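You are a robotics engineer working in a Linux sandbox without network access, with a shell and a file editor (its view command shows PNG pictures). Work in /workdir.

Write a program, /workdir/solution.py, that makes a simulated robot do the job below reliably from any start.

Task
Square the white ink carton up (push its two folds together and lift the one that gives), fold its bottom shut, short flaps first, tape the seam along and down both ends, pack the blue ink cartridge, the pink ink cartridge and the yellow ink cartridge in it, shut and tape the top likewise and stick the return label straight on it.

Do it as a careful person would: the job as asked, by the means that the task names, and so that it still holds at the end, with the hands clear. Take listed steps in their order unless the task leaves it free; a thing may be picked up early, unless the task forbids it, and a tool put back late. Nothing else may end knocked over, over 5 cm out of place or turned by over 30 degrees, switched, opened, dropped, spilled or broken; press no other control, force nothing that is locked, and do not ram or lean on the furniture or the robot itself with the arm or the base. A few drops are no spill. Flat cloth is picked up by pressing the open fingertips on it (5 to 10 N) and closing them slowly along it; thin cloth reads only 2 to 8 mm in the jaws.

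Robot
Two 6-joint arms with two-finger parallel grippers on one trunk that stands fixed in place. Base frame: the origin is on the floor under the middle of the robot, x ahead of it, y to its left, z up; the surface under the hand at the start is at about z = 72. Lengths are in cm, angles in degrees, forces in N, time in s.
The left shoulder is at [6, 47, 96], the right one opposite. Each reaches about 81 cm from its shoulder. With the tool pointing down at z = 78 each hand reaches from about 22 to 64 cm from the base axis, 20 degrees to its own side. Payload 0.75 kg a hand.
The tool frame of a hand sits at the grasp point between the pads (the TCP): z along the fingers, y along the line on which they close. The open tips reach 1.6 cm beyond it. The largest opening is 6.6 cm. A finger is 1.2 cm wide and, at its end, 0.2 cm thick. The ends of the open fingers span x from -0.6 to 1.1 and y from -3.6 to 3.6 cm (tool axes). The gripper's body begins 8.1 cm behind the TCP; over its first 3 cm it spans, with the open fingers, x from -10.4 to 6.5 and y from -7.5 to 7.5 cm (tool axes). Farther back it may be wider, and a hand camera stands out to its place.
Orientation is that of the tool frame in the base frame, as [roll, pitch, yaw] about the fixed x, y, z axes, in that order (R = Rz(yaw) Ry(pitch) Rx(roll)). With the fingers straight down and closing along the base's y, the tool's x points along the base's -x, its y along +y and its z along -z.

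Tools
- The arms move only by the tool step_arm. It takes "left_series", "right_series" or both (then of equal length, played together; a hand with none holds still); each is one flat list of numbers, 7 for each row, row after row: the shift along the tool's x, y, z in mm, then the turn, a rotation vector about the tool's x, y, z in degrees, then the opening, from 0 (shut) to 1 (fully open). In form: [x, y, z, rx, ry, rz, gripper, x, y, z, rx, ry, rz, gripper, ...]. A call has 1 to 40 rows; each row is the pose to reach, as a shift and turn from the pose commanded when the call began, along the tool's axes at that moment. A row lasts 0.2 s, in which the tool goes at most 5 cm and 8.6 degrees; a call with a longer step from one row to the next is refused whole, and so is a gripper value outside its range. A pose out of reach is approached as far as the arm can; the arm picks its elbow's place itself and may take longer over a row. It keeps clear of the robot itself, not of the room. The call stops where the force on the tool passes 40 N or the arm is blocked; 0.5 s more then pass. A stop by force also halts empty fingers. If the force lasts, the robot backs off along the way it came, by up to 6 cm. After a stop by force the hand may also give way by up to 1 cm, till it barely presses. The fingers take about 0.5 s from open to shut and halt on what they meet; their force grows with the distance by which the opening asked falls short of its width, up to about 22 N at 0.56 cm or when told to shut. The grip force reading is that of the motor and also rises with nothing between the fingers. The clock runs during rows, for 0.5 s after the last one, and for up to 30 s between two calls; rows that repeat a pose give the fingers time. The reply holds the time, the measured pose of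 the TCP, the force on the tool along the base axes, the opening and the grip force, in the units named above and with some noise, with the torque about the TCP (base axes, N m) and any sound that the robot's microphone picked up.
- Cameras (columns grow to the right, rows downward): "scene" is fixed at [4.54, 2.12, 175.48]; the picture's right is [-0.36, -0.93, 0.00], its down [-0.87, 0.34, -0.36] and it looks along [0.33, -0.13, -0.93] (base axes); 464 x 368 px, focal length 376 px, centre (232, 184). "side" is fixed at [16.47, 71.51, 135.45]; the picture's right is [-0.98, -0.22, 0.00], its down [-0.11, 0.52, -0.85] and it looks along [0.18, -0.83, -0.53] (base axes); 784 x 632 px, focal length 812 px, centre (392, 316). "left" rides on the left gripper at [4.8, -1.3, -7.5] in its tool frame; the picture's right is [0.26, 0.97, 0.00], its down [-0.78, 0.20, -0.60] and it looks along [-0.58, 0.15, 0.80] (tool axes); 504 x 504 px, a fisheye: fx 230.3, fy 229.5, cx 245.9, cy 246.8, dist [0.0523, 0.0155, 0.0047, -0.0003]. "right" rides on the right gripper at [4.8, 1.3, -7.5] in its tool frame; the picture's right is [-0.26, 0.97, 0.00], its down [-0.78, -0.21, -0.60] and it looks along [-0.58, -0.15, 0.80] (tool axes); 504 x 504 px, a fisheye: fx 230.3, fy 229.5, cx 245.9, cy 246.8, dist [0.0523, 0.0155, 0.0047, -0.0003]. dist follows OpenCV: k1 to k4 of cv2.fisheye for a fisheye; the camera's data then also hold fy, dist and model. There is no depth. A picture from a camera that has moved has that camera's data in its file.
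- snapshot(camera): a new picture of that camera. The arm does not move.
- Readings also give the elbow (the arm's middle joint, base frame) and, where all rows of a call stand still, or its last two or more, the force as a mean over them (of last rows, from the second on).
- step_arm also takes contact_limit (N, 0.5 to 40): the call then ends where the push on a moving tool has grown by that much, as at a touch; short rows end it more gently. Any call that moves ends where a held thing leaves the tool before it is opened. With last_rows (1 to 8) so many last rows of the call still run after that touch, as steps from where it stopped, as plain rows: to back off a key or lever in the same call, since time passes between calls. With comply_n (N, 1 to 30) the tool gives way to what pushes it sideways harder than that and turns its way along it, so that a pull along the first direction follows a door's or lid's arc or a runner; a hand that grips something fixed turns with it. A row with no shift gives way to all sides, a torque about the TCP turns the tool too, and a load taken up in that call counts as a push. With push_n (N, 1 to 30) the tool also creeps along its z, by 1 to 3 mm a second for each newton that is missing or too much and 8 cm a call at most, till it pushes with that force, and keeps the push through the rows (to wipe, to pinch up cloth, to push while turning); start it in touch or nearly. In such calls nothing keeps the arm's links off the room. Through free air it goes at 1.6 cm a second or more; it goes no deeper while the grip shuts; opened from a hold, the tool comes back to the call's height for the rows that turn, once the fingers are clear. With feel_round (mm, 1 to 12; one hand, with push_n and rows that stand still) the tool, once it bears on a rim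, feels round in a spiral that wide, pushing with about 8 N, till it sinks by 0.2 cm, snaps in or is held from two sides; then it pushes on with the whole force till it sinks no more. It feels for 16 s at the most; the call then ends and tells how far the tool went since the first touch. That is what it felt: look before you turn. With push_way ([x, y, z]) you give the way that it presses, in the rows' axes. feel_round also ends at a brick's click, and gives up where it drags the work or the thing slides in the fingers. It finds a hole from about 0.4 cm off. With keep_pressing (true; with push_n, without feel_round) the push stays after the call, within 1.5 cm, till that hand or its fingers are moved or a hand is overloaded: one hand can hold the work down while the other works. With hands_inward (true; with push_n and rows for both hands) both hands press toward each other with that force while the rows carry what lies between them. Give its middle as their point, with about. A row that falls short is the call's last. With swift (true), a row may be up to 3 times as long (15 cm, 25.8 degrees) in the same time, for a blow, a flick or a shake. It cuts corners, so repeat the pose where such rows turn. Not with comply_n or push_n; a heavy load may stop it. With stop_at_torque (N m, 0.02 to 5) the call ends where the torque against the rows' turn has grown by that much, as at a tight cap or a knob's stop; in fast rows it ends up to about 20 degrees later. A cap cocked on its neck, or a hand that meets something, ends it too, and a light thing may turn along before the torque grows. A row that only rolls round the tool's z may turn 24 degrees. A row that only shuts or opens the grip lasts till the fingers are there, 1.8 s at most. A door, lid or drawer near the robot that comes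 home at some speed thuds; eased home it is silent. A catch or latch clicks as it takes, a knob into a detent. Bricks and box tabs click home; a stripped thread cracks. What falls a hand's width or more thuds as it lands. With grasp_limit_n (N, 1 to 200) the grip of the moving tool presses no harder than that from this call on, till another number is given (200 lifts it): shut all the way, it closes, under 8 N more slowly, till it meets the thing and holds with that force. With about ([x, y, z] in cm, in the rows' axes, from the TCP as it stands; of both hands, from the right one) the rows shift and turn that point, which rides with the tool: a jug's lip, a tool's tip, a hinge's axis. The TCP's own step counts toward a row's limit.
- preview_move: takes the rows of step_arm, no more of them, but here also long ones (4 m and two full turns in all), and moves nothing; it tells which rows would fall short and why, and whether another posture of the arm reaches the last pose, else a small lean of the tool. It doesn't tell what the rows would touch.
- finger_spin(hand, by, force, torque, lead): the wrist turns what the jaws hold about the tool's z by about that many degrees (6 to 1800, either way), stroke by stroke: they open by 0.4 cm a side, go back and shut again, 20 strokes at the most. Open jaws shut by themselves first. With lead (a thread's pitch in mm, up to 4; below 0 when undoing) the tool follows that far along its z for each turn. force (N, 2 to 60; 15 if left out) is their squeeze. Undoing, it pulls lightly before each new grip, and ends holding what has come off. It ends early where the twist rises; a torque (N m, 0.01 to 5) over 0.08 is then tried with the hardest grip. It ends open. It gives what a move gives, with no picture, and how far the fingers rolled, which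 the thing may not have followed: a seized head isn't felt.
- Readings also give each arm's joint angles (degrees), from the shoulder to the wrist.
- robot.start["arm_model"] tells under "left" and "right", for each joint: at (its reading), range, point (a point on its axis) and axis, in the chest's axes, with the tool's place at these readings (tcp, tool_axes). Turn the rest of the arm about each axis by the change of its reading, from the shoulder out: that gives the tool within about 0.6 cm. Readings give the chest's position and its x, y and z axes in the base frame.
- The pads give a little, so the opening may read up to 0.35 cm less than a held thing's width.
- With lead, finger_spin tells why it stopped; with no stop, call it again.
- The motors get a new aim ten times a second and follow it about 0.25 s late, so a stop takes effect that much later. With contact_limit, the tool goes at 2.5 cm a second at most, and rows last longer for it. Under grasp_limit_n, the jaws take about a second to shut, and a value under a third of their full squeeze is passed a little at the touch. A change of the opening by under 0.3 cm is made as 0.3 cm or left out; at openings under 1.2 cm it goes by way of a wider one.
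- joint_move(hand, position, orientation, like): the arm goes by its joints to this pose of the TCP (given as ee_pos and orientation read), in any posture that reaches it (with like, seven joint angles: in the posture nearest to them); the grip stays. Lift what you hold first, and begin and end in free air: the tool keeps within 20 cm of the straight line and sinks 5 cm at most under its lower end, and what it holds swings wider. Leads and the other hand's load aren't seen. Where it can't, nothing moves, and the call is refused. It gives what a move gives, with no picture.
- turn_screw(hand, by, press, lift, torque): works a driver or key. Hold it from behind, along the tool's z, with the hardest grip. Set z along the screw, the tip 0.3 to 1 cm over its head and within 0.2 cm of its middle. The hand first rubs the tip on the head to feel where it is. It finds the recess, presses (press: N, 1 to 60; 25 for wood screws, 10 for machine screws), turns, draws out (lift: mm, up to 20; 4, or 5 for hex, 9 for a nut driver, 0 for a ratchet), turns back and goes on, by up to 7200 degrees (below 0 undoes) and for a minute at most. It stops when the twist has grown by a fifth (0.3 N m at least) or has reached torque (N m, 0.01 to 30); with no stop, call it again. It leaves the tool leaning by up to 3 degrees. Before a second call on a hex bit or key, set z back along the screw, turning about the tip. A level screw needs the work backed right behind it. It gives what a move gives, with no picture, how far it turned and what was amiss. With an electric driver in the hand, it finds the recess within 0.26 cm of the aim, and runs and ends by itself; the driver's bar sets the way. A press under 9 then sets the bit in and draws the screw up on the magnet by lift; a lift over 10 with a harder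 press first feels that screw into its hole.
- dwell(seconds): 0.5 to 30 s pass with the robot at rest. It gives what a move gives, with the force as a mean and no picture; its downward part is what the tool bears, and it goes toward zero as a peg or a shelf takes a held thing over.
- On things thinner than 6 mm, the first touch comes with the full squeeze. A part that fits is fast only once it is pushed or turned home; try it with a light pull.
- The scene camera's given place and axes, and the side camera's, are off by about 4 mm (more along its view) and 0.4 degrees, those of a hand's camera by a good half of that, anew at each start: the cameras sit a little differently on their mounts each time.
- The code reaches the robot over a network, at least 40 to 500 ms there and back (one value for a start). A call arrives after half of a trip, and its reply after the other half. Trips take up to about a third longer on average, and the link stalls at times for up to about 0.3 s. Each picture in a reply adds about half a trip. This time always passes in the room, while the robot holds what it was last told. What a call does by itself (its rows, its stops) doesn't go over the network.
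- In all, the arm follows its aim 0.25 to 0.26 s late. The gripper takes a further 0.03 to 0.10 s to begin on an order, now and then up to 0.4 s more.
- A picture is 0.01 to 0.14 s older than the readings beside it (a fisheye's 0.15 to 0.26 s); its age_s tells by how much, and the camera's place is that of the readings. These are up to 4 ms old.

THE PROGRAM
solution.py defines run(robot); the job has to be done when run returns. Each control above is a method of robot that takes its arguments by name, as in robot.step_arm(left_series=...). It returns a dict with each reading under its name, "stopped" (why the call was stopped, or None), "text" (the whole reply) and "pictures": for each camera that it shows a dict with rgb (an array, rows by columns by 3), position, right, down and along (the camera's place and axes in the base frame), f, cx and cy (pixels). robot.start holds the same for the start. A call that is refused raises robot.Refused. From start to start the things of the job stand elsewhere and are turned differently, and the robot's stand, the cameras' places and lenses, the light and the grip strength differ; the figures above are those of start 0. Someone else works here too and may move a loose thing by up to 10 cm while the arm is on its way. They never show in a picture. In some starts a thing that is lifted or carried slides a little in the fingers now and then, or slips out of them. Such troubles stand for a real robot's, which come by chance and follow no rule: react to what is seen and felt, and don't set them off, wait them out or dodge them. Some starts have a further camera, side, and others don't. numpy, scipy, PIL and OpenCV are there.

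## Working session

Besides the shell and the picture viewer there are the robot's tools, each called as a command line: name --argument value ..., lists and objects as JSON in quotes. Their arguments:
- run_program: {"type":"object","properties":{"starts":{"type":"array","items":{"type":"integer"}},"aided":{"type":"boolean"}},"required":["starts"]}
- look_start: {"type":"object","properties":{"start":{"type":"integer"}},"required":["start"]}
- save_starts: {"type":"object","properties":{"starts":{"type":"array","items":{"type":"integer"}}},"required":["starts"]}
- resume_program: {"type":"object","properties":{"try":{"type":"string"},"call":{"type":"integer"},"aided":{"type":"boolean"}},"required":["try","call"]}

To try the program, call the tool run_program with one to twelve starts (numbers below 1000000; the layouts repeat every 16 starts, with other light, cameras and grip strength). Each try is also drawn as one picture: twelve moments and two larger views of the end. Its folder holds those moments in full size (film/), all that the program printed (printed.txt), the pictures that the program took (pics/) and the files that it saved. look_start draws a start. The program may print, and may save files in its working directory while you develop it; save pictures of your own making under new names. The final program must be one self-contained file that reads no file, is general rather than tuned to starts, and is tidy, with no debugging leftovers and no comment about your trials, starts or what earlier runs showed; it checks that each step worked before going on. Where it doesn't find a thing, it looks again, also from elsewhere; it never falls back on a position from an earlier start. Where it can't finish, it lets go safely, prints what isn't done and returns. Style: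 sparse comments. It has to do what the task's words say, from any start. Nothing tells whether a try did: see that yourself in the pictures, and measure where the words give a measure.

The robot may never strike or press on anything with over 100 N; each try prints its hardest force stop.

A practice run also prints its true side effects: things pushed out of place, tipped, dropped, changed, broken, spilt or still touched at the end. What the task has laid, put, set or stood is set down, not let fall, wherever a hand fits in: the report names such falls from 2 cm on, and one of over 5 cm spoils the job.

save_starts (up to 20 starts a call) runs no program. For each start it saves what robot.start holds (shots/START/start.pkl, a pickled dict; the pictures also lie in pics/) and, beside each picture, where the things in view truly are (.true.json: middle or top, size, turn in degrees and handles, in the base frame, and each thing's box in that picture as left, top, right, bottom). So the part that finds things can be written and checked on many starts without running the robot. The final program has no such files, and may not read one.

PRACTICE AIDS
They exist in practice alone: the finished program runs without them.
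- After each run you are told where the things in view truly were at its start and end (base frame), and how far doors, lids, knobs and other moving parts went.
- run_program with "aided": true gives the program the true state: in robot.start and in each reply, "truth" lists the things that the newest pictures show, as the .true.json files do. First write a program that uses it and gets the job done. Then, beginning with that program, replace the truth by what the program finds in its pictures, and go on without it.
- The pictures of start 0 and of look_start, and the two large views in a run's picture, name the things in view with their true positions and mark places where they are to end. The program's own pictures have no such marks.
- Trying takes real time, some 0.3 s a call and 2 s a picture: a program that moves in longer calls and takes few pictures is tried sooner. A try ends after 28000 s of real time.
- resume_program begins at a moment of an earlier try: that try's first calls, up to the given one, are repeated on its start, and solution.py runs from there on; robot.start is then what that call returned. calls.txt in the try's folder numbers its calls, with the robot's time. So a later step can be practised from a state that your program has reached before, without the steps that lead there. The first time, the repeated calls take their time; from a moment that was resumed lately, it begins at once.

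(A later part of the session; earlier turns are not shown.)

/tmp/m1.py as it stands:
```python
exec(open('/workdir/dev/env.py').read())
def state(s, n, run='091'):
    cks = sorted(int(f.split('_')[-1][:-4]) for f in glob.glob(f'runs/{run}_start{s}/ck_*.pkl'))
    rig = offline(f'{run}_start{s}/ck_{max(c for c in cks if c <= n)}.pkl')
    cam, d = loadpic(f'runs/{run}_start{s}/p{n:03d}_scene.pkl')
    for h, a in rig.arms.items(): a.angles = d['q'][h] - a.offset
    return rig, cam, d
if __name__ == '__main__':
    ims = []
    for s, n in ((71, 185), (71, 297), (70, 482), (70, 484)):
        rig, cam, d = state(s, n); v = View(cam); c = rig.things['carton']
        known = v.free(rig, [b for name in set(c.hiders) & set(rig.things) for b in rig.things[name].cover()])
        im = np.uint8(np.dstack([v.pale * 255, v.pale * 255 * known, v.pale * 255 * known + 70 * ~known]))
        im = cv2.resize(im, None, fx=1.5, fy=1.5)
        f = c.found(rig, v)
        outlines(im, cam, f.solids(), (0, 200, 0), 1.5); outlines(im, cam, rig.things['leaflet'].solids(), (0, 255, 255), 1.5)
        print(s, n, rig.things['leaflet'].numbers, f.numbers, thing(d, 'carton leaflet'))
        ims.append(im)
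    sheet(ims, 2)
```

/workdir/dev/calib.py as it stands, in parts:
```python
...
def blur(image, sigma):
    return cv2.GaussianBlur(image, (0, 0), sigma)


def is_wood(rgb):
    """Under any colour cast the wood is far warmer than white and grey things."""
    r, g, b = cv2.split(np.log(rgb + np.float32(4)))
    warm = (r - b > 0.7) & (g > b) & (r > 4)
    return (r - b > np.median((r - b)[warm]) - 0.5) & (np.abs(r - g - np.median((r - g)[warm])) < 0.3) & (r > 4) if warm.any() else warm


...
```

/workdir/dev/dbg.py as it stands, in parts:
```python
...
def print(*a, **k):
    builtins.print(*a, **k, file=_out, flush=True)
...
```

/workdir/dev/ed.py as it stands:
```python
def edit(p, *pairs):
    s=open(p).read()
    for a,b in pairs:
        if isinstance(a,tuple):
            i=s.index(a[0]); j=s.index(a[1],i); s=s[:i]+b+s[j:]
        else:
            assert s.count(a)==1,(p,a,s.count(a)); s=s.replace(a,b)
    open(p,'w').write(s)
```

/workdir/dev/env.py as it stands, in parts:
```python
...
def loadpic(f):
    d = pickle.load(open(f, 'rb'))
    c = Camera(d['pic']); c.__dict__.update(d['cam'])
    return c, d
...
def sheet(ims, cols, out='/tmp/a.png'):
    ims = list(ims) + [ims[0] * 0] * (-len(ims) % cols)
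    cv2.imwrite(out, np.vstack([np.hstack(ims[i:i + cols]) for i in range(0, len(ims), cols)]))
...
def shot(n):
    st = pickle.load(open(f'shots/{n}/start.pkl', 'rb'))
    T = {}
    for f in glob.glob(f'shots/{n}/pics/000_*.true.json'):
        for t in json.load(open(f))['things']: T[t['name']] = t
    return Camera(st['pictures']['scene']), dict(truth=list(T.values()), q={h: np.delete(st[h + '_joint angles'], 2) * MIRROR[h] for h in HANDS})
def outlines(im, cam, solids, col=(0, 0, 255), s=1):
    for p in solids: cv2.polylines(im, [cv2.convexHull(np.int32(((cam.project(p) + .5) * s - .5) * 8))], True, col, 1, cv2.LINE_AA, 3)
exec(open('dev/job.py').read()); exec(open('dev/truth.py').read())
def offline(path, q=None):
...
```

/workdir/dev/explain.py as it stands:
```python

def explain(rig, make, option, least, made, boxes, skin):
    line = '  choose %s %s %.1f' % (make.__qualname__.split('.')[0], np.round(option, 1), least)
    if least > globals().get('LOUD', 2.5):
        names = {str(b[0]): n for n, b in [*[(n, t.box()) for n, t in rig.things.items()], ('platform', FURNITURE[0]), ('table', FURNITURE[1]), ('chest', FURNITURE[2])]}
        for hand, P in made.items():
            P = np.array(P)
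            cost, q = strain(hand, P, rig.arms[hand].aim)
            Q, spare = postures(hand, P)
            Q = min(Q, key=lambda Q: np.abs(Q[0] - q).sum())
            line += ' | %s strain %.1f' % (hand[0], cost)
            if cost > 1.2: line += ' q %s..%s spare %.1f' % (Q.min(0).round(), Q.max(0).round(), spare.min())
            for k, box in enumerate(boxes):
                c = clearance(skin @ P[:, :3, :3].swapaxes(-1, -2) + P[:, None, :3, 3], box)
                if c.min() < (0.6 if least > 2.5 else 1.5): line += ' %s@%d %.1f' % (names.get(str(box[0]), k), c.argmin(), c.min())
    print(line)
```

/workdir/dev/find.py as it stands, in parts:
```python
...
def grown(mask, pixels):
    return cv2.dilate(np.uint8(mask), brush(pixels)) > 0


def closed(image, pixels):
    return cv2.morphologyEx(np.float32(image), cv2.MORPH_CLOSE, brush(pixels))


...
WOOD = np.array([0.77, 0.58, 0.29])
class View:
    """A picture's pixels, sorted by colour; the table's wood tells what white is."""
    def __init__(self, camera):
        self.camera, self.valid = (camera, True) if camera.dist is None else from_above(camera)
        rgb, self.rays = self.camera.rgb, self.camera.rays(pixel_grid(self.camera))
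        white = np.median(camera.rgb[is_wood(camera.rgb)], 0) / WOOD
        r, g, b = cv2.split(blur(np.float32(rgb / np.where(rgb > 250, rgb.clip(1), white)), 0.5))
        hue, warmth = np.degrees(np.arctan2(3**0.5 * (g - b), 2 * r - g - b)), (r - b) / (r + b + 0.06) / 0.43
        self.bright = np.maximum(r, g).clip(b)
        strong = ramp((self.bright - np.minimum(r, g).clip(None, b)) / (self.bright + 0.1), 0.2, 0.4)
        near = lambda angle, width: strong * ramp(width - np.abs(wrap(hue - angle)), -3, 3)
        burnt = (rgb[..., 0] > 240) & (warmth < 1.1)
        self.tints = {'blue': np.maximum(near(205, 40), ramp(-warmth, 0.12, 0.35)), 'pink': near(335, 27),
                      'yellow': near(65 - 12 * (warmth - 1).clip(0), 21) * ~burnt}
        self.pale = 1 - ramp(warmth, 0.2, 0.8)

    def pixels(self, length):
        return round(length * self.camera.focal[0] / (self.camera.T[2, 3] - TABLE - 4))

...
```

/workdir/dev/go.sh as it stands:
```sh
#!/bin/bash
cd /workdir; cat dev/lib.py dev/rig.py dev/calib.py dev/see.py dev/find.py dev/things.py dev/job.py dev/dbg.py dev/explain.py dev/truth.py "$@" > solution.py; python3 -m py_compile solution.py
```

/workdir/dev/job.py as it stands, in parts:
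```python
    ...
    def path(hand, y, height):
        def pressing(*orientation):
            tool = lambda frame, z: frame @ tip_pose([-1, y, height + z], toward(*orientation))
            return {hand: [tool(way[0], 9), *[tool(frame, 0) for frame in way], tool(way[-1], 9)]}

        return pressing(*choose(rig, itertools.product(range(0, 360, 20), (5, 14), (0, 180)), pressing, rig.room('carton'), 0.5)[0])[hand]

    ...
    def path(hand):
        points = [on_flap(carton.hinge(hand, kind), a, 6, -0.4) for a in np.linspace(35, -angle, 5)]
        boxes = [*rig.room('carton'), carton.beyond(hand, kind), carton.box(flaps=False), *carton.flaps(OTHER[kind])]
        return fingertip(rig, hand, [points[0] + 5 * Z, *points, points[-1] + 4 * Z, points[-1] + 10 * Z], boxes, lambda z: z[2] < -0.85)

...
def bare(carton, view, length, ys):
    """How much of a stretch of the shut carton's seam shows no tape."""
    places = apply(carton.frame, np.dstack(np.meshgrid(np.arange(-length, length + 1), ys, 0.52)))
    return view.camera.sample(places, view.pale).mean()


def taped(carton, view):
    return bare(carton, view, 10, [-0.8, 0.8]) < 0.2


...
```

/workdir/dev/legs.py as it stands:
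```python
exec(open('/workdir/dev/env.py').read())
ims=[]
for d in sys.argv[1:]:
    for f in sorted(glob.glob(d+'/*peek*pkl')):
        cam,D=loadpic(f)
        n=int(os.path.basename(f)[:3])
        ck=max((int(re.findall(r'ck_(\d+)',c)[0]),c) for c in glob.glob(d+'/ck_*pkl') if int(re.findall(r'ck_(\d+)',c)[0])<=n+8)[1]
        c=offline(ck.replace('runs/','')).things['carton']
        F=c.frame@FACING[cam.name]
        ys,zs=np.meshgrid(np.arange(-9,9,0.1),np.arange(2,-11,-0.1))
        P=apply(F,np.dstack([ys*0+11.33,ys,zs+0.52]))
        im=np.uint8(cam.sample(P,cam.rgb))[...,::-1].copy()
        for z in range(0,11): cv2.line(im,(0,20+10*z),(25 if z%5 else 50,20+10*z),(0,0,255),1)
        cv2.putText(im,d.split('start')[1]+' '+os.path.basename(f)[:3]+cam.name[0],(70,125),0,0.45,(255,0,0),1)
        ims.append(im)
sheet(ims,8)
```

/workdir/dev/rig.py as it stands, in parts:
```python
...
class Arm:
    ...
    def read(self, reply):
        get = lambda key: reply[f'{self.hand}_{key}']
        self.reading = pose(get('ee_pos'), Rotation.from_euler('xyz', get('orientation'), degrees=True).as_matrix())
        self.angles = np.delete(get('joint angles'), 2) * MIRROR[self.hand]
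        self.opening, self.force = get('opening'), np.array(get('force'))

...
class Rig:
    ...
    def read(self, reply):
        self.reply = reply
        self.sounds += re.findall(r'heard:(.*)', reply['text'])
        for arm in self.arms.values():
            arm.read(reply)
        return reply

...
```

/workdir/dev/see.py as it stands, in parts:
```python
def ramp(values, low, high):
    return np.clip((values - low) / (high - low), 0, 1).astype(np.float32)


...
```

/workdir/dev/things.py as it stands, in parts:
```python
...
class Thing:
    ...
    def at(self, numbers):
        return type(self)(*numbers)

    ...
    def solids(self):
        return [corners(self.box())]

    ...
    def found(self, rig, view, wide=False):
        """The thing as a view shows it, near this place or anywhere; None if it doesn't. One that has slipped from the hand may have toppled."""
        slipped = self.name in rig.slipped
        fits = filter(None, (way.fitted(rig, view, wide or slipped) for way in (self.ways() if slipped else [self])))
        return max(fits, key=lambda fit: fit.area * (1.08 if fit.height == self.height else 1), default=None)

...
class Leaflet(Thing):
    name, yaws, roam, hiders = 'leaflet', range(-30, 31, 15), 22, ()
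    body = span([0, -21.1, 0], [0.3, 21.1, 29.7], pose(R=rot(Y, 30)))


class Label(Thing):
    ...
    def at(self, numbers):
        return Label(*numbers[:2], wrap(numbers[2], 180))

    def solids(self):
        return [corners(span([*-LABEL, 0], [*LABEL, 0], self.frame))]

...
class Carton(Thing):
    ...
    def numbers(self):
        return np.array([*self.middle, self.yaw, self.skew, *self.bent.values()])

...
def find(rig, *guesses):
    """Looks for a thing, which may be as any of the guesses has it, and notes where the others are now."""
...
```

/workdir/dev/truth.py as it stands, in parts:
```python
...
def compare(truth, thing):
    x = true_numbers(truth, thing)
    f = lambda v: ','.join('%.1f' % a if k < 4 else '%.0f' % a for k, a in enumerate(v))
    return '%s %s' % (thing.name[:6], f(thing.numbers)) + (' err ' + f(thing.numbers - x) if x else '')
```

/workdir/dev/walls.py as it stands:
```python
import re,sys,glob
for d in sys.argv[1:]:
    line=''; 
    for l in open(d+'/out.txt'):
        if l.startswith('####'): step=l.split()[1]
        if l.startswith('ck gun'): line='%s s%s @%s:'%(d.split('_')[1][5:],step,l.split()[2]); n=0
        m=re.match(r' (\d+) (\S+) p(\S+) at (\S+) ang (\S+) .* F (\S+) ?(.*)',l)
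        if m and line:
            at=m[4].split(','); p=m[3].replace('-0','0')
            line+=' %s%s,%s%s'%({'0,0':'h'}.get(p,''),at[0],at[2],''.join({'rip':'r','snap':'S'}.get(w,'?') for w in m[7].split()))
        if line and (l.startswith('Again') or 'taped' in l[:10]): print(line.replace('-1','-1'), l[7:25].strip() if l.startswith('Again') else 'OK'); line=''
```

```bash
cd /workdir; cp dev/find.py dev/find_091.py; python3 - <<'E'
import sys; sys.path.insert(0,'dev')
from ed import edit
edit('dev/find.py',
('''        self.pale = 1 - ramp(warmth, 0.2, 0.8)
''','''        sheen = ~grown(~((r > 0.9) & (np.abs(warmth - 0.5) < 0.2)), self.pixels(1))
        glare = grown(sheen, self.pixels(6)) & ~grown(closed((r > 0.85) & (warmth > 0.15), 1) < 0.5, 1)
        self.pale = (1 - ramp(warmth, 0.2, 0.8)) * ~grown(glare, 1)
'''))
edit('dev/things.py',("range(-30, 31, 15), 22, ()","range(-30, 31, 15), 22, ('carton',)"))
edit('dev/job.py',("[-0.8, 0.8]) < 0.2","[-0.8, 0.8]) < 0.3"))
E
cat > /tmp/m4.py <<'E'
exec(open('/tmp/m1.py').read().split("if __name__")[0])
def old_pale(cam):
    rgb = cam.rgb; white = np.median(rgb[is_wood(rgb)], 0) / WOOD
    r, g, b = cv2.split(blur(np.float32(rgb / np.where(rgb > 250, rgb.clip(1), white)), 0.5))
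    return 1 - ramp((r - b) / (r + b + 0.06) / 0.43, 0.2, 0.8)
res = []
for f in sorted(glob.glob('shots/*'), key=lambda f: int(f[6:])):
    n = int(f[6:]); cam, d = shot(n); v = View(cam)
    k = (old_pale(cam) - v.pale).sum()
    if k > 3: res.append('%d:%d' % (n, k))
print(*res)
for r in sorted(glob.glob('runs/091_start*') + glob.glob('runs/086_start*')):
    ks = []
    for f in sorted(glob.glob(r + '/p*_scene.pkl'))[1::5]:
        cam, d = loadpic(f); ks.append((old_pale(cam) - View(cam).pale).sum())
    if ks and max(ks) > 3: print(r, np.int32(ks))
ims = []
for s, n in ((71, 185), (71, 297), (71, 196), (71, 304)):
    n = min((int(os.path.basename(f)[1:4]) for f in glob.glob(f'runs/091_start{s}/p*_scene.pkl')), key=lambda k: abs(k - n))
    rig, cam, d = state(s, n); v = View(cam); c = rig.things['carton']
    c = c.at([*c.numbers[:3], 90] + ([88, 52, 88, 52] if n < 250 else []))
    im = cv2.resize(np.uint8(np.dstack([v.pale * 255] * 3)), None, fx=1.5, fy=1.5)
    f = c.found(rig, v)
    outlines(im, cam, f.solids(), (0, 200, 0), 1.5)
    print(s, n, compare(d['truth'], f), bare(f, v, 10, [-0.8, 0.8]))
    ims.append(im[100:450, 100:650])
sheet(ims, 2)
E
python3 /tmp/m4.py | cut -c1-250
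```

```text
71:1143
runs/086_start17 [ 284 1912  799  903 1475]
runs/086_start26 [   0 1118  333  340  499]
runs/091_start53 [174 398 602 595 212 531 296 200 148 273]
runs/091_start71 [2913 3282 3113 3250 1979 3540]
71 185 carton 44.6,-5.3,129.0,86.1,92,58,89,71 err -0.3,-0.8,-0.0,-3.9,nan,nan,nan,nan 0.81268376
71 297 carton 39.6,-9.5,139.5,87.5,90,90,90,90 err -0.2,-0.7,-1.5,-2.5,nan,nan,nan,nan 0.0009075461
71 198 carton 45.4,-5.7,130.8,86.9,99,64,90,63 err -0.3,-0.8,-0.2,-3.1,nan,nan,nan,nan 0.82088417
71 304 carton 39.2,-9.8,142.7,87.3,90,90,90,90 err -0.2,-0.6,-1.3,-2.7,nan,nan,nan,-0 0.002329741
```

View /tmp/a.png

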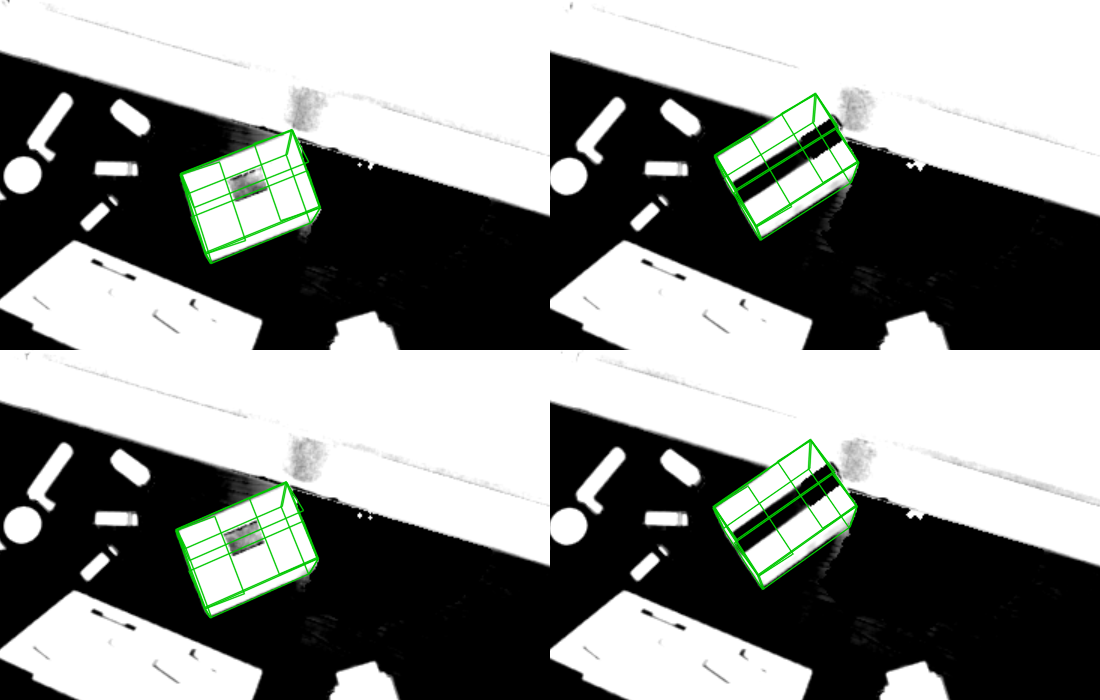

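```bash
cd /workdir; cat > /tmp/m5.py <<'E'
exec(open('/tmp/m4.py').read().split("res = []")[0])
ims = []
for r, ks in (('runs/086_start17', (6, 21)), ('runs/086_start26', (6, 21)), ('runs/091_start53', (11, 16))):
    fs = sorted(glob.glob(r + '/p*_scene.pkl'))
    for k in ks:
        cam, d = loadpic(fs[k]); m = (old_pale(cam) - View(cam).pale) > 0.3
        im = cam.rgb[..., ::-1].copy(); im[m] = (255, 0, 0); ims.append(cv2.resize(im, (464, 368)))
sheet(ims, 3)
E
python3 /tmp/m5.py
```

```text
(no output)
```

View /tmp/a.png

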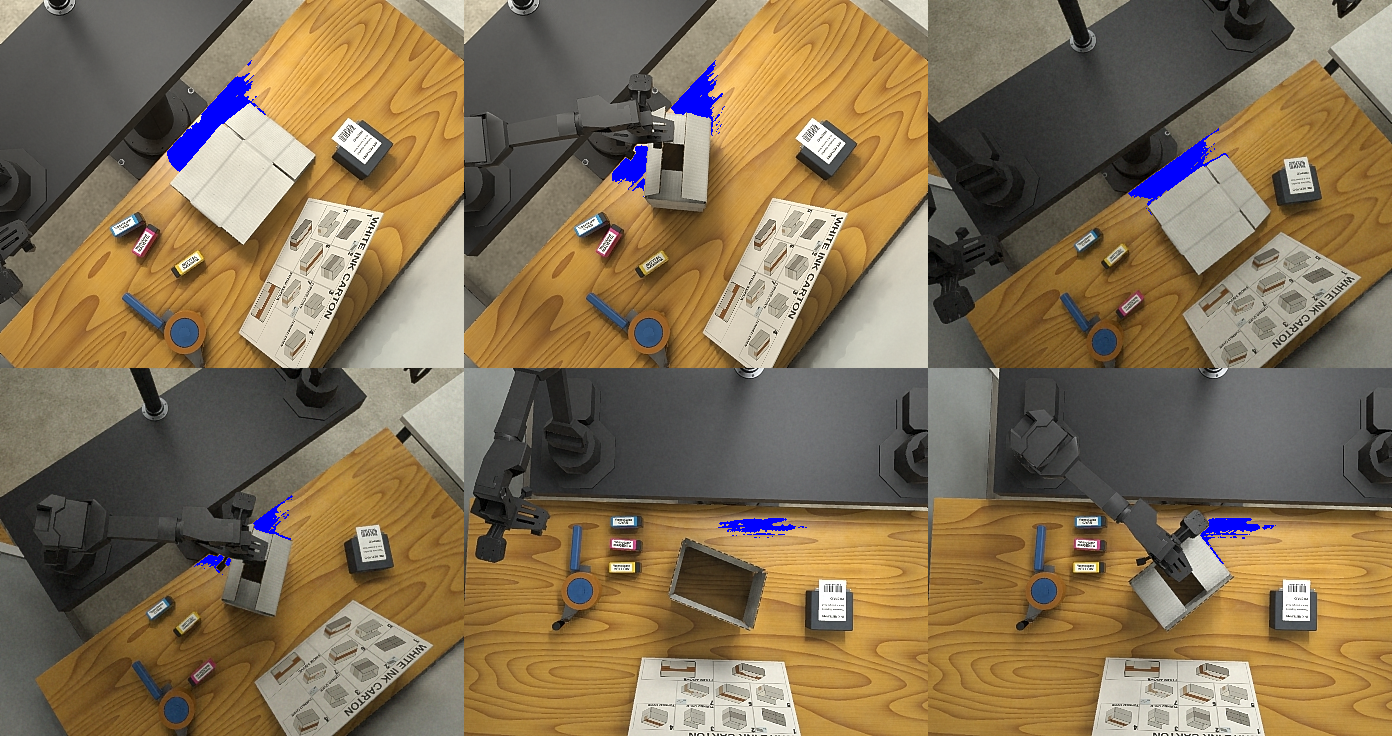

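```bash
cd /workdir; for s in 36 44 46 70 45 33; do echo "== $s"; python3 dev/walls.py runs/091_start$s | cut -c1-330 | head -8; done; python3 dev/legs.py runs/091_start{33,36,42,44,45,46,47,66,70} | tail -2
```

```text
== 36
36 s3 @213: h-13.3,-5.5 -12.8,-6.8 -12.8,-2.8r -12.2,0.1r h-12.9,1.6 h-10.2,2.6 -9.2,1.6r -6.8,1.6r -3.9,1.6r -0.9,1.6r 1.4,1.6r 3.9,1.6r 7.1,1.6r 9.9,1.7r h15.6,-2.0 h13.3,-0.9 12.2,-2.0r 12.2,-3.1 12.1,-5.5r 12.2,-7.3 12.6,-7.2 13.3,-6.8 14.4,-6.2 h-14.1,6.2S OK
36 s7 @473: h-13.6,-6.1 h-13.1,-6.0 -12.6,-6.0 -12.6,-3.7r -12.5,-1.3r h-12.7,3.4 h-9.5,2.2 h-9.9,2.1 -9.2,1.7r -6.5,1.7r -3.7,1.7r -0.6,1.7r 2.1,1.8 3.9,1.8r 7.2,1.8r 9.9,1.8r h13.8,0.3 h13.3,-0.8 12.6,-2.2 h14.3,-1.4 h13.3,-1.7 h13.1,-0.9 12.7,-1.4 h14.5,-2.0 h13.2,-1.7 12.5,-2.6r 12.6,-2.9 12.6,-6.1rSr 12.7,-8.2r 12.9,-7.9 14
== 44
44 s3 @203: h-13.3,-5.9 -12.5,-6.7 -12.4,-3.9r -12.1,-1.1r h-12.0,3.8 h-9.8,2.3 h-10.3,2.0 -9.4,1.1 h-9.0,2.8 h-10.2,2.6 h-10.6,1.8 -8.9,1.7 h-8.7,2.8 h-10.3,2.1 -9.9,1.3r -6.6,1.2r -4.1,1.2r -1.0,1.2r 1.0,1.3r 4.0,1.4r 6.5,1.5r 9.6,1.5r h14.8,-1.1 h13.0,-0.8 12.3,-2.7r 12.3,-2.8 12.3,-5.7r 12.3,-7.5 12.2,-7.4 13.4,-6.6 14.1,-6.
== 46
46 s3 @252: h-13.5,-5.8 -12.9,-6.2 -12.7,-2.7r -11.9,-0.1r h-12.8,2.3 h-10.1,2.3 -9.5,1.6 h-9.2,2.7 h-10.1,2.8 h-10.2,2.0 -9.3,1.3 h-9.4,3.2 h-10.0,1.8 -9.5,1.2 h-9.3,3.1 h-9.3,1.9 h-10.4,1.9 -9.5,1.2r -6.9,0.9r -3.8,0.8r -1.0,0.9r 1.5,0.9r 3.2,1.0r 6.0,1.1r 13.2,-1.1r h14.0,0.7 h13.2,-0.7 12.0,-1.8r 12.1,-2.6r 12.0,-5.9r 12.0,-
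== 70
70 s3 @215: h-13.4,-6.0 -12.4,-6.0 -12.4,-3.0r -12.3,-0.3r h-12.8,2.3 h-10.0,2.6 -9.3,1.6 h-9.0,3.5 h-10.0,2.4 -9.3,2.0 h-9.3,3.7 h-10.1,2.2 h-10.1,2.0 -9.5,1.8 h-9.3,3.2 h-10.2,2.2 -9.5,1.5r -6.8,1.5r -3.8,1.5r -0.9,1.5r 1.8,1.6r 3.6,1.5r 7.4,1.6r 10.2,1.6r h14.1,-0.4 h13.1,-1.0 12.5,-2.9 h14.6,-2.1 h13.3,-1.5 12.6,-1.5 h14.4,-
== 45
45 s3 @205: h-13.2,-5.7 -12.4,-6.2 -12.4,-3.0r -12.3,-1.3r h-12.1,3.4 h-10.1,2.2 -9.2,0.9r -6.8,0.9r -3.8,0.9r -0.9,1.0r 1.5,1.0r 3.4,1.0r 7.1,1.1r 9.9,1.1r h15.4,-1.6 h13.1,-1.0 12.7,-2.9 h14.5,-2.1 h13.3,-1.2 12.7,-1.4 h14.4,-2.0 h13.1,-1.4 12.8,-2.0 h14.1,-1.4 h13.4,-1.3 12.8,-1.8 h14.5,-2.2 h13.0,-1.3 h-14.1,7.4S the tape do
45 s3 @296: h-13.3,-5.7 -12.7,-6.0 -12.6,-3.4r -9.7,1.6r h-12.7,1.8 h-10.0,2.2 -9.6,0.9r -7.0,0.9r -3.7,0.9r -1.2,0.9r 2.0,1.0r 2.8,1.1 6.2,1.1r 9.8,1.1r h15.6,-2.1 h13.5,-0.8 11.6,-2.4r 11.7,-2.9 11.8,-5.6r 11.9,-7.4 11.9,-7.3 12.6,-6.7 13.7,-6.3 h-14.7,6.4S OK
45 s7 @552: h-13.4,-5.9 -12.5,-6.6 -12.5,-3.8rSr -12.5,-1.8r h-11.8,4.0r h-10.0,2.4r -9.4,1.0 -6.7,1.0r -3.6,1.1r -0.7,1.1r 1.1,1.1r 4.1,1.1r 7.1,1.2r 9.8,1.2r h15.2,-1.2 h13.1,-0.8 12.8,-2.8 h14.9,-2.1 h13.2,-1.3 12.8,-1.0r 12.8,-3.8r 12.8,-5.9rSr 12.8,-7.5r 12.9,-7.4 13.7,-7.0 14.5,-6.6 h-14.2,5.8S OK
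== 33
33 s3 @208: h-13.2,-5.9 -12.5,-6.4 -12.6,-2.6r -10.6,1.0r h-13.4,0.8r h-10.2,2.2r -9.5,1.1r -6.6,1.0r -3.8,1.1r -1.4,1.1r 1.6,1.2r 3.2,1.1 6.9,1.2r 9.7,1.2r h15.4,-1.6 h12.8,-1.8 h13.4,-0.1 12.2,-2.4rr 12.1,-3.8 12.3,-5.5r 12.3,-6.5 12.3,-6.4 12.9,-6.2S h-14.2,6.4 OK
33 s7 @466: h-13.0,-5.8 -12.6,-6.4 -12.6,-3.8rSr -12.7,-1.6r h-12.1,4.0 h-10.1,2.0 -9.1,1.0r -6.7,1.0r -3.8,1.0r -0.6,1.0r 1.0,1.0rr 4.5,1.1r 7.2,1.2r 10.1,1.2r h14.5,-0.7 h13.2,-0.7 12.8,-2.4r 13.0,-2.4 13.1,-6.2rSr 13.1,-8.0r 13.1,-7.9 14.4,-7.5 15.2,-7.0 h-14.4,5.9S OK
```

View /tmp/a.png

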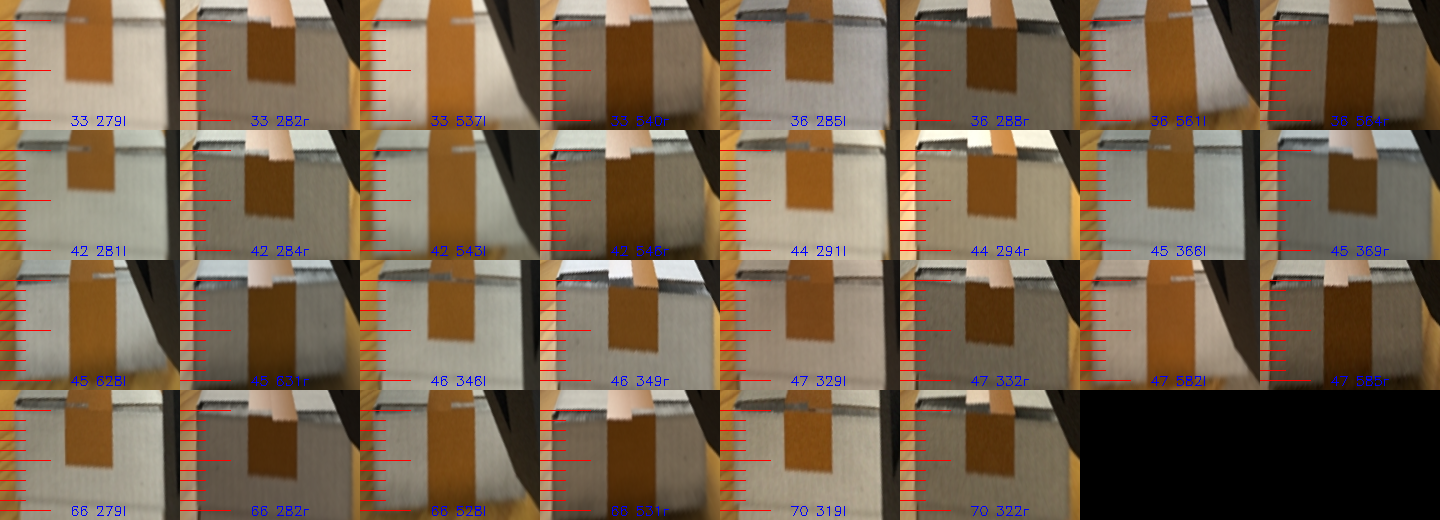

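```bash
cd /workdir; for s in 33 36 41 42 44 45 46 47 53 66 70 71; do sed -n '/^#### 2/,/^#### 4/p' runs/091_start$s/out.txt | grep -E '^[0-9]+(held|leg)' | head -2 | sed -E 's/\| r .*\| //; s/ (bt|ft|lt|rt|LW)=[-0-9]+//g' | cut -c1-150 | sed "s/^/$s /"; done; for s in 33 36 41 42 44 45 46 47 53 66 70 71; do sed -n '/^#### 3/,/^#### 4/p' runs/091_start$s/out.txt | grep -E '^confirm.*carton' | tail -1 | cut -c1-120 | sed "s/^/$s /"; done
```

```text
33 199held l 35.6,-7.7,90.8 lag 0.2,0.4,-0.7 F 1,-5,13  C=[34.2, -15.4, 84.7]/-41/90 bb=86 fb=82 lb=93 rb=94
33 220leg l 35.6,-7.4,90.3 lag 0.2,0.2,-0.1 F -0,-2,13  C=[34.2, -15.2, 84.6]/-41/91 bb=90 fb=90 lb=93 rb=94
36 203held l 35.6,-7.5,90.6 lag 0.1,0.2,-0.5 F 3,-5,12  C=[34.3, -16.0, 84.7]/-41/90 bb=87 fb=84 lb=98 rb=94
36 225leg l 35.5,-7.6,91.0 lag 0.2,0.2,-0.5 F -1,0,4  C=[34.2, -16.1, 84.6]/-41/90 bb=82 fb=77 lb=98 rb=94
41 196held l 35.4,-7.6,90.7 lag -0.1,0.2,-0.5 F 2,-4,12  C=[34.9, -15.9, 84.7]/-40/90 bb=86 fb=82 lb=96 rb=90
41 226leg l 35.3,-7.3,90.1 lag -0.0,-0.1,-0.0 F -1,1,14  C=[34.8, -15.7, 84.6]/-41/90 bb=90 fb=90 lb=96 rb=90
42 196held l 35.7,-7.5,90.6 lag 0.0,0.2,-0.5 F 3,-6,14  C=[34.2, -15.6, 84.7]/-41/90 bb=88 fb=87 lb=97 rb=93
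42 216leg l 35.8,-7.3,90.3 lag -0.0,0.1,-0.2 F 2,-2,14  C=[34.2, -15.5, 84.6]/-41/90 bb=90 fb=90 lb=97 rb=93
44 193held l 36.3,-7.1,90.5 lag -0.4,-0.1,-0.4 F 3,-6,14  C=[34.2, -15.8, 84.7]/-41/90 bb=87 fb=87 lb=98 rb=90
44 215leg l 36.2,-7.2,90.9 lag 0.2,0.2,-0.5 F -2,1,6  C=[34.2, -15.7, 84.6]/-39/90 bb=81 fb=81 lb=98 rb=90
45 196held l 35.8,-7.5,90.7 lag -0.1,0.2,-0.6 F 3,-6,12  C=[34.5, -15.9, 84.7]/-41/90 bb=85 fb=83 lb=98 rb=92
45 216leg l 35.7,-7.2,90.2 lag -0.1,-0.1,-0.0 F 0,0,14  C=[34.3, -15.7, 84.7]/-41/90 bb=90 fb=90 lb=98 rb=92
46 242held l 35.8,-7.2,90.4 lag -0.2,0.2,-0.3 F 4,-5,11  C=[34.1, -16.1, 84.7]/-39/90 bb=87 fb=86 lb=94 rb=91
46 264leg l 35.7,-7.3,90.9 lag 0.1,0.2,-0.5 F -1,0,6  C=[34.1, -15.9, 84.6]/-38/90 bb=81 fb=80 lb=94 rb=91
47 244held l 35.7,-7.1,90.6 lag 0.0,0.0,-0.5 F 1,-3,13  C=[34.0, -16.0, 84.7]/-40/90 bb=90 fb=90 lb=99 rb=92
47 264leg l 35.8,-7.0,90.6 lag -0.0,-0.1,-0.5 F -2,1,17  C=[34.0, -16.0, 84.7]/-40/90 bb=90 fb=90 lb=99 rb=92
53 200held l 35.8,-7.5,90.3 lag -0.2,0.2,-0.2 F 2,-5,13  C=[34.3, -16.1, 84.7]/-40/90 bb=90 fb=89 lb=96 rb=90
53 220leg l 35.8,-7.5,90.3 lag -0.2,0.1,-0.2 F 1,-1,15  C=[34.3, -16.0, 84.6]/-40/90 bb=90 fb=90 lb=96 rb=90
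66 198held l 35.9,-7.2,90.6 lag 0.1,0.0,-0.5 F 3,-5,12  C=[34.3, -15.5, 84.7]/-41/90 bb=90 fb=90 lb=97 rb=91
66 218leg l 35.9,-7.1,90.5 lag 0.1,-0.1,-0.4 F 2,-1,14  C=[34.3, -15.4, 84.6]/-41/90 bb=90 fb=90 lb=97 rb=92
70 205held l 36.1,-7.6,90.8 lag 0.0,0.2,-0.7 F 4,-7,14  C=[34.1, -15.6, 84.7]/-41/90 bb=86 fb=84 lb=98 rb=92
70 227leg l 35.9,-7.7,91.1 lag 0.2,0.2,-0.5 F -2,1,5  C=[34.0, -15.7, 84.6]/-41/90 bb=82 fb=78 lb=98 rb=92
71 209held l 35.8,-6.7,90.5 lag -0.2,-0.0,-0.4 F 2,-5,12  C=[35.1, -15.2, 84.7]/-40/90 bb=86 fb=84 lb=97 rb=90
71 229leg l 35.7,-6.5,90.1 lag -0.2,-0.2,-0.0 F -0,1,14  C=[35.0, -15.0, 84.7]/-40/90 bb=90 fb=90 lb=97 rb=90
33 confirm q0.91 carton 39.6,-10.6,140.2,87.1,94,97,89,48 err 0.5,-0.2,1.2,-0.3,1,44,-5,12 | off -0.0,-0.0,0.6 scene
36 confirm q0.92 carton 39.5,-10.5,140.0,87.4,82,58,94,40 err 0.1,0.3,1.0,-0.0,-16,4,-0,2 | off -0.1,0.0,0.2 scene
41 confirm q0.87 carton 39.0,-10.8,140.8,85.1,91,65,89,40 err -0.9,-0.1,0.8,-2.3,-5,12,-1,4 | off -0.1,-0.1,1.5 scene
42 confirm q0.85 carton 39.3,-10.4,139.7,87.1,90,55,94,37 err 0.0,0.3,0.7,-0.3,-6,1,1,-0 | off -0.2,0.1,0.4 scene
44 confirm q0.90 carton 39.5,-10.3,139.5,87.5,83,56,92,41 err 0.1,0.1,-0.5,0.1,-14,3,2,2 | off -0.2,0.1,0.1 scene
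45 confirm q0.92 carton 40.1,-9.3,143.6,88.0,90,90,90,90 err 0.0,0.3,1.6,0.6,-8,-0,-2,-0 | off -0.1,-0.0,0.5 scene
46 confirm q0.91 carton 39.3,-10.0,141.3,87.9,91,56,93,58 err 0.1,0.3,0.3,0.5,-3,3,2,9 | off -0.1,0.1,-0.0 scene
47 confirm q0.93 carton 39.5,-10.3,140.8,87.4,93,75,89,71 err 0.3,0.1,0.8,-0.0,-6,21,-3,18 | off -0.1,-0.1,0.6 scene
53 confirm q0.91 carton 39.5,-10.6,140.1,87.2,86,82,91,73 | off 0.0,-0.1,0.1 scene
66 confirm q0.91 carton 39.6,-10.4,139.2,87.3,94,58,94,41 err 0.3,-0.1,0.2,-0.1,-4,4,3,3 | off -0.1,0.0,0.0 scene
70 confirm q0.89 carton 39.9,-10.7,139.1,85.5,99,52,88,38 err 0.7,-0.2,0.1,-1.9,1,-1,-4,0 | off -0.0,0.0,0.1 scene
71 confirm q0.86 carton 39.2,-9.5,140.8,91.6,90,90,90,90 err -0.5,-0.1,-3.2,4.1,-6,-0,-1,-0 | off -0.5,-0.9,6.6 scene
```

```bash
cd /workdir; for s in 36 44 46 70; do sed -n '/^#### 3/,/^#### 4/p' runs/091_start$s/out.txt | grep '!!' | cut -c1-170 | sed "s/^/$s /" | head -3; done; echo; sed -n '/^#### 2/,/^#### 3/p' runs/091_start47/out.txt | grep -vE '^  choose fin' | sed -E 's/ (bt|ft|lt|rt)=[-0-9]+//g' | cut -c1-210 | head -36
```

```text
36   !! 209 ['stopped in row 2 (right hand): the held thing left the tool; the commanded pose is now the measured one']
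44   !! 199 ['stopped in row 2 (right hand): the held thing left the tool; the commanded pose is now the measured one']
46   !! 248 ['stopped in row 2 (right hand): the held thing left the tool; the commanded pose is now the measured one']
70   !! 211 ['stopped in row 1 (right hand): the held thing left the tool; the commanded pose is now the measured one']

#### 2 fold its bottom shut
find q0.88 carton 40.6,-7.9,73.4,97.7,0,0,-0,0 err 0.4,0.1,-0.6,1.1,nan,nan,-0,nan | off 0.0,0.0,-0.0 
  choose carry [ 0.  -3.  24.   0.  54.6] 1.5
  choose carry [  0.    0.    0.  180.   54.6] 0.2
confirm q0.87 carton 40.5,-7.9,73.8,96.3,0,0,-0,0 err 0.3,0.1,-0.2,-0.3,1,0,-0,1 | off -0.2,0.0,0.5 scene
107carried l 29.9,52.1,108.0 lag -0.1,0.0,0.1 F 2,1,0 | r 34.5,-12.1,95.8 lag 0.2,0.1,0.5 F 3,3,-0 |  C=[33.7, -12.3, 86.4]/-52/93 bb=-1 fb=-2 lb=-1 LW=89
ck round 110 t 261 real 494
find q0.88 carton 40.4,-7.5,127.5,89.8,0,0,-0,0 err 0.5,-0.2,-0.5,-0.2,nan,nan,-0,0 | off 0.4,-1.0,-0.5 
  choose pinch [  0   8 180] 0.8
  choose pinch [0 8 0] 0.3
confirm q0.84 carton 40.4,-7.6,127.2,89.9,0,0,-0,0 err 0.4,-0.1,-0.8,1.2,1,1,-0,0 | off -0.0,-0.0,-0.3 scene
116pinched l 33.5,1.5,93.4 lag 0.1,-0.2,0.5 F 3,-6,0 | r 47.2,-16.5,93.9 lag 0.0,0.1,0.0 F -1,-1,-0 |  C=[34.0, -12.2, 84.7]/-52/90 bb=-1 LW=89
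121half l 35.0,-0.9,94.8 lag 0.5,-0.1,-0.6 F -5,7,-1 | r 47.6,-17.0,93.9 lag -0.4,0.7,-0.0 F 3,-2,1 |  C=[34.4, -12.8, 84.8]/-52/90 bb=-1 lb=26 LW=88 rb=2
122folded l 36.6,-3.0,89.6 lag 0.1,0.3,-0.9 F 3,-5,5 | r 47.5,-16.9,93.9 lag -0.2,0.5,-0.0 F 2,-1,-0 |  C=[34.3, -12.6, 84.7]/-52/90 bb=-1 lb=95 LW=89 rb=1
  choose crease [100   8   2] 1.4
127astride l 33.1,-1.3,86.4 lag 0.0,0.1,0.3 F -2,3,1 | r 47.3,-16.6,94.0 lag -0.1,0.2,-0.1 F 1,-0,-0 |  C=[34.0, -12.3, 84.7]/-52/90 bb=-1 lb=126 LW=89
  !! 128 ['stopped in row 6 (left hand): the held thing left the tool; the commanded pose is now the measured one']
129creased l 32.1,-0.2,86.0 lag 0.2,-0.1,0.7 F -3,5,-2 | r 47.2,-16.5,94.0 lag 0.1,-0.1,0.0 F -0,2,-1 |  C=[33.9, -12.2, 84.7]/-52/90 bb=-1 lb=164 LW=89 rb=-1
136backed l 31.4,1.1,87.7 lag -0.1,0.1,-0.3 F 1,0,4 | r 47.3,-16.6,93.9 lag 0.1,0.0,0.1 F 1,1,-1 |  C=[34.0, -12.4, 84.7]/-52/90 bb=-1 lb=99 LW=90
142half l 31.4,1.1,87.6 lag -0.1,0.1,-0.2 F -1,2,3 | r 46.0,-14.8,95.0 lag -0.6,0.7,-0.8 F 7,0,3 |  C=[34.1, -12.3, 84.6]/-52/90 bb=-1 lb=99 LW=89 rb=27
143folded l 31.4,1.1,87.6 lag -0.1,0.1,-0.2 F 0,-1,1 | r 44.1,-12.2,89.7 lag 0.1,-0.3,-1.0 F -2,-0,1 |  C=[34.1, -12.4, 84.7]/-52/90 bb=-1 lb=99 LW=89 rb=89
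  choose crease [90  8  2] 0.6
148astride l 31.3,1.1,87.6 lag -0.1,0.1,-0.2 F 0,0,-1 | r 48.5,-13.2,89.6 lag -0.7,-0.6,-2.9 F 1,1,21 |  C=[35.9, -13.0, 84.6]/-54/90 bb=-1 lb=99 LW=88 rb=90
Again: a finger has met the rim.
ck round 150 t 350 real 676
find q0.94 carton 42.5,-10.3,125.2,88.6,95,0,48,0 err 0.5,-0.3,0.2,-1.4,nan,nan,4,0 | off 2.1,-2.8,-2.3 
  choose carry [  0.    3.  -24.  180.    2.8] 10.6 | l strain 10.0 q [-50.  34.  11.  -2.  60.   2.]..[-50.  56.  61.  -1.  89.   5.] spare -1.1
  choose carry [  1.    0.    0.  180.    2.8] 0.2
confirm q0.85 carton 42.5,-10.3,124.9,88.6,95,0,48,0 err 0.3,-0.0,-0.1,1.0,-4,1,4,0 | off 0.0,0.0,-0.3 scene
158carried l 30.0,52.1,108.3 lag -0.2,-0.1,-0.3 F 0,-0,0 | r 33.8,-11.2,96.2 lag -0.0,0.1,0.1 F -4,-4,-2 |  C=[33.0, -11.2, 86.6]/-52/93 bb=-1 fb=-2 lb=99 LW=88 rb=44
ck round 161 t 381 real 721
find q0.95 carton 39.9,-6.5,128.4,88.0,95,0,48,0 err 0.5,-0.3,0.4,-2.0,nan,nan,nan,-0 | off -0.1,0.0,0.4 
  choose pinch [  0   0 180] 1.0
confirm q0.85 carton 39.9,-6.5,127.8,88.3,95,0,48,0 err 0.3,0.0,-0.2,0.9,-4,1,4,-0 | off -0.0,0.0,-0.6 scene
167pinched l 30.0,52.1,108.4 lag -0.2,-0.0,-0.3 F 1,-0,1 | r 33.8,-11.1,94.3 lag 0.0,-0.1,-0.0 F -0,1,0 |  C=[33.3, -11.0, 84.7]/-52/90 bb=-1 lb=99 LW=87 rb=44
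170half l 34.7,0.2,94.5 lag 0.1,-0.2,-0.3 F -1,4,1 | r 33.9,-11.1,94.3 lag 0.0,-0.1,-0.0 F -0,0,-1 |  C=[33.3, -11.0, 84.7]/-52/90 bb=-1 lb=99 LW=87 rb=44
```

```bash
cd /workdir; wc -l dev/{lib,rig,calib,see,find,things,job,dbg}.py; cat dev/go.sh; cat dev/e58.py; ls runs | tail -5
```

```text
   170 dev/lib.py
   390 dev/rig.py
   123 dev/calib.py
    87 dev/see.py
   127 dev/find.py
   273 dev/things.py
   840 dev/job.py
   125 dev/dbg.py
  2135 total
#!/bin/bash
cd /workdir; cat dev/lib.py dev/rig.py dev/calib.py dev/see.py dev/find.py dev/things.py dev/job.py dev/dbg.py dev/explain.py dev/truth.py "$@" > solution.py; python3 -m py_compile solution.py
def run(robot):
    for k, n in ((1, 9), (2, 6), (3, 5), (4, 3), (5, 11), (6, 4), (7, 5), (8, 3)):
        STEPS[k] = (*STEPS[k][:2], n)
    rig = Rig(robot)
    rig.has_side = 'side' in robot.start['pictures']
    for k, (name, step, rounds) in enumerate(STEPS):
        print('####', k, name)
        def timed(rig):
            if time.time() - T0 > 4500: raise Failed('real time')
            return step(rig)
        try: persist(rig, timed, rounds)
        except Failed as why: return print('FAILED', why)
        if k in (3, 7): peek(rig)
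        rig.save('after %d' % k)
091_start47
091_start53
091_start66
091_start70
091_start71
```

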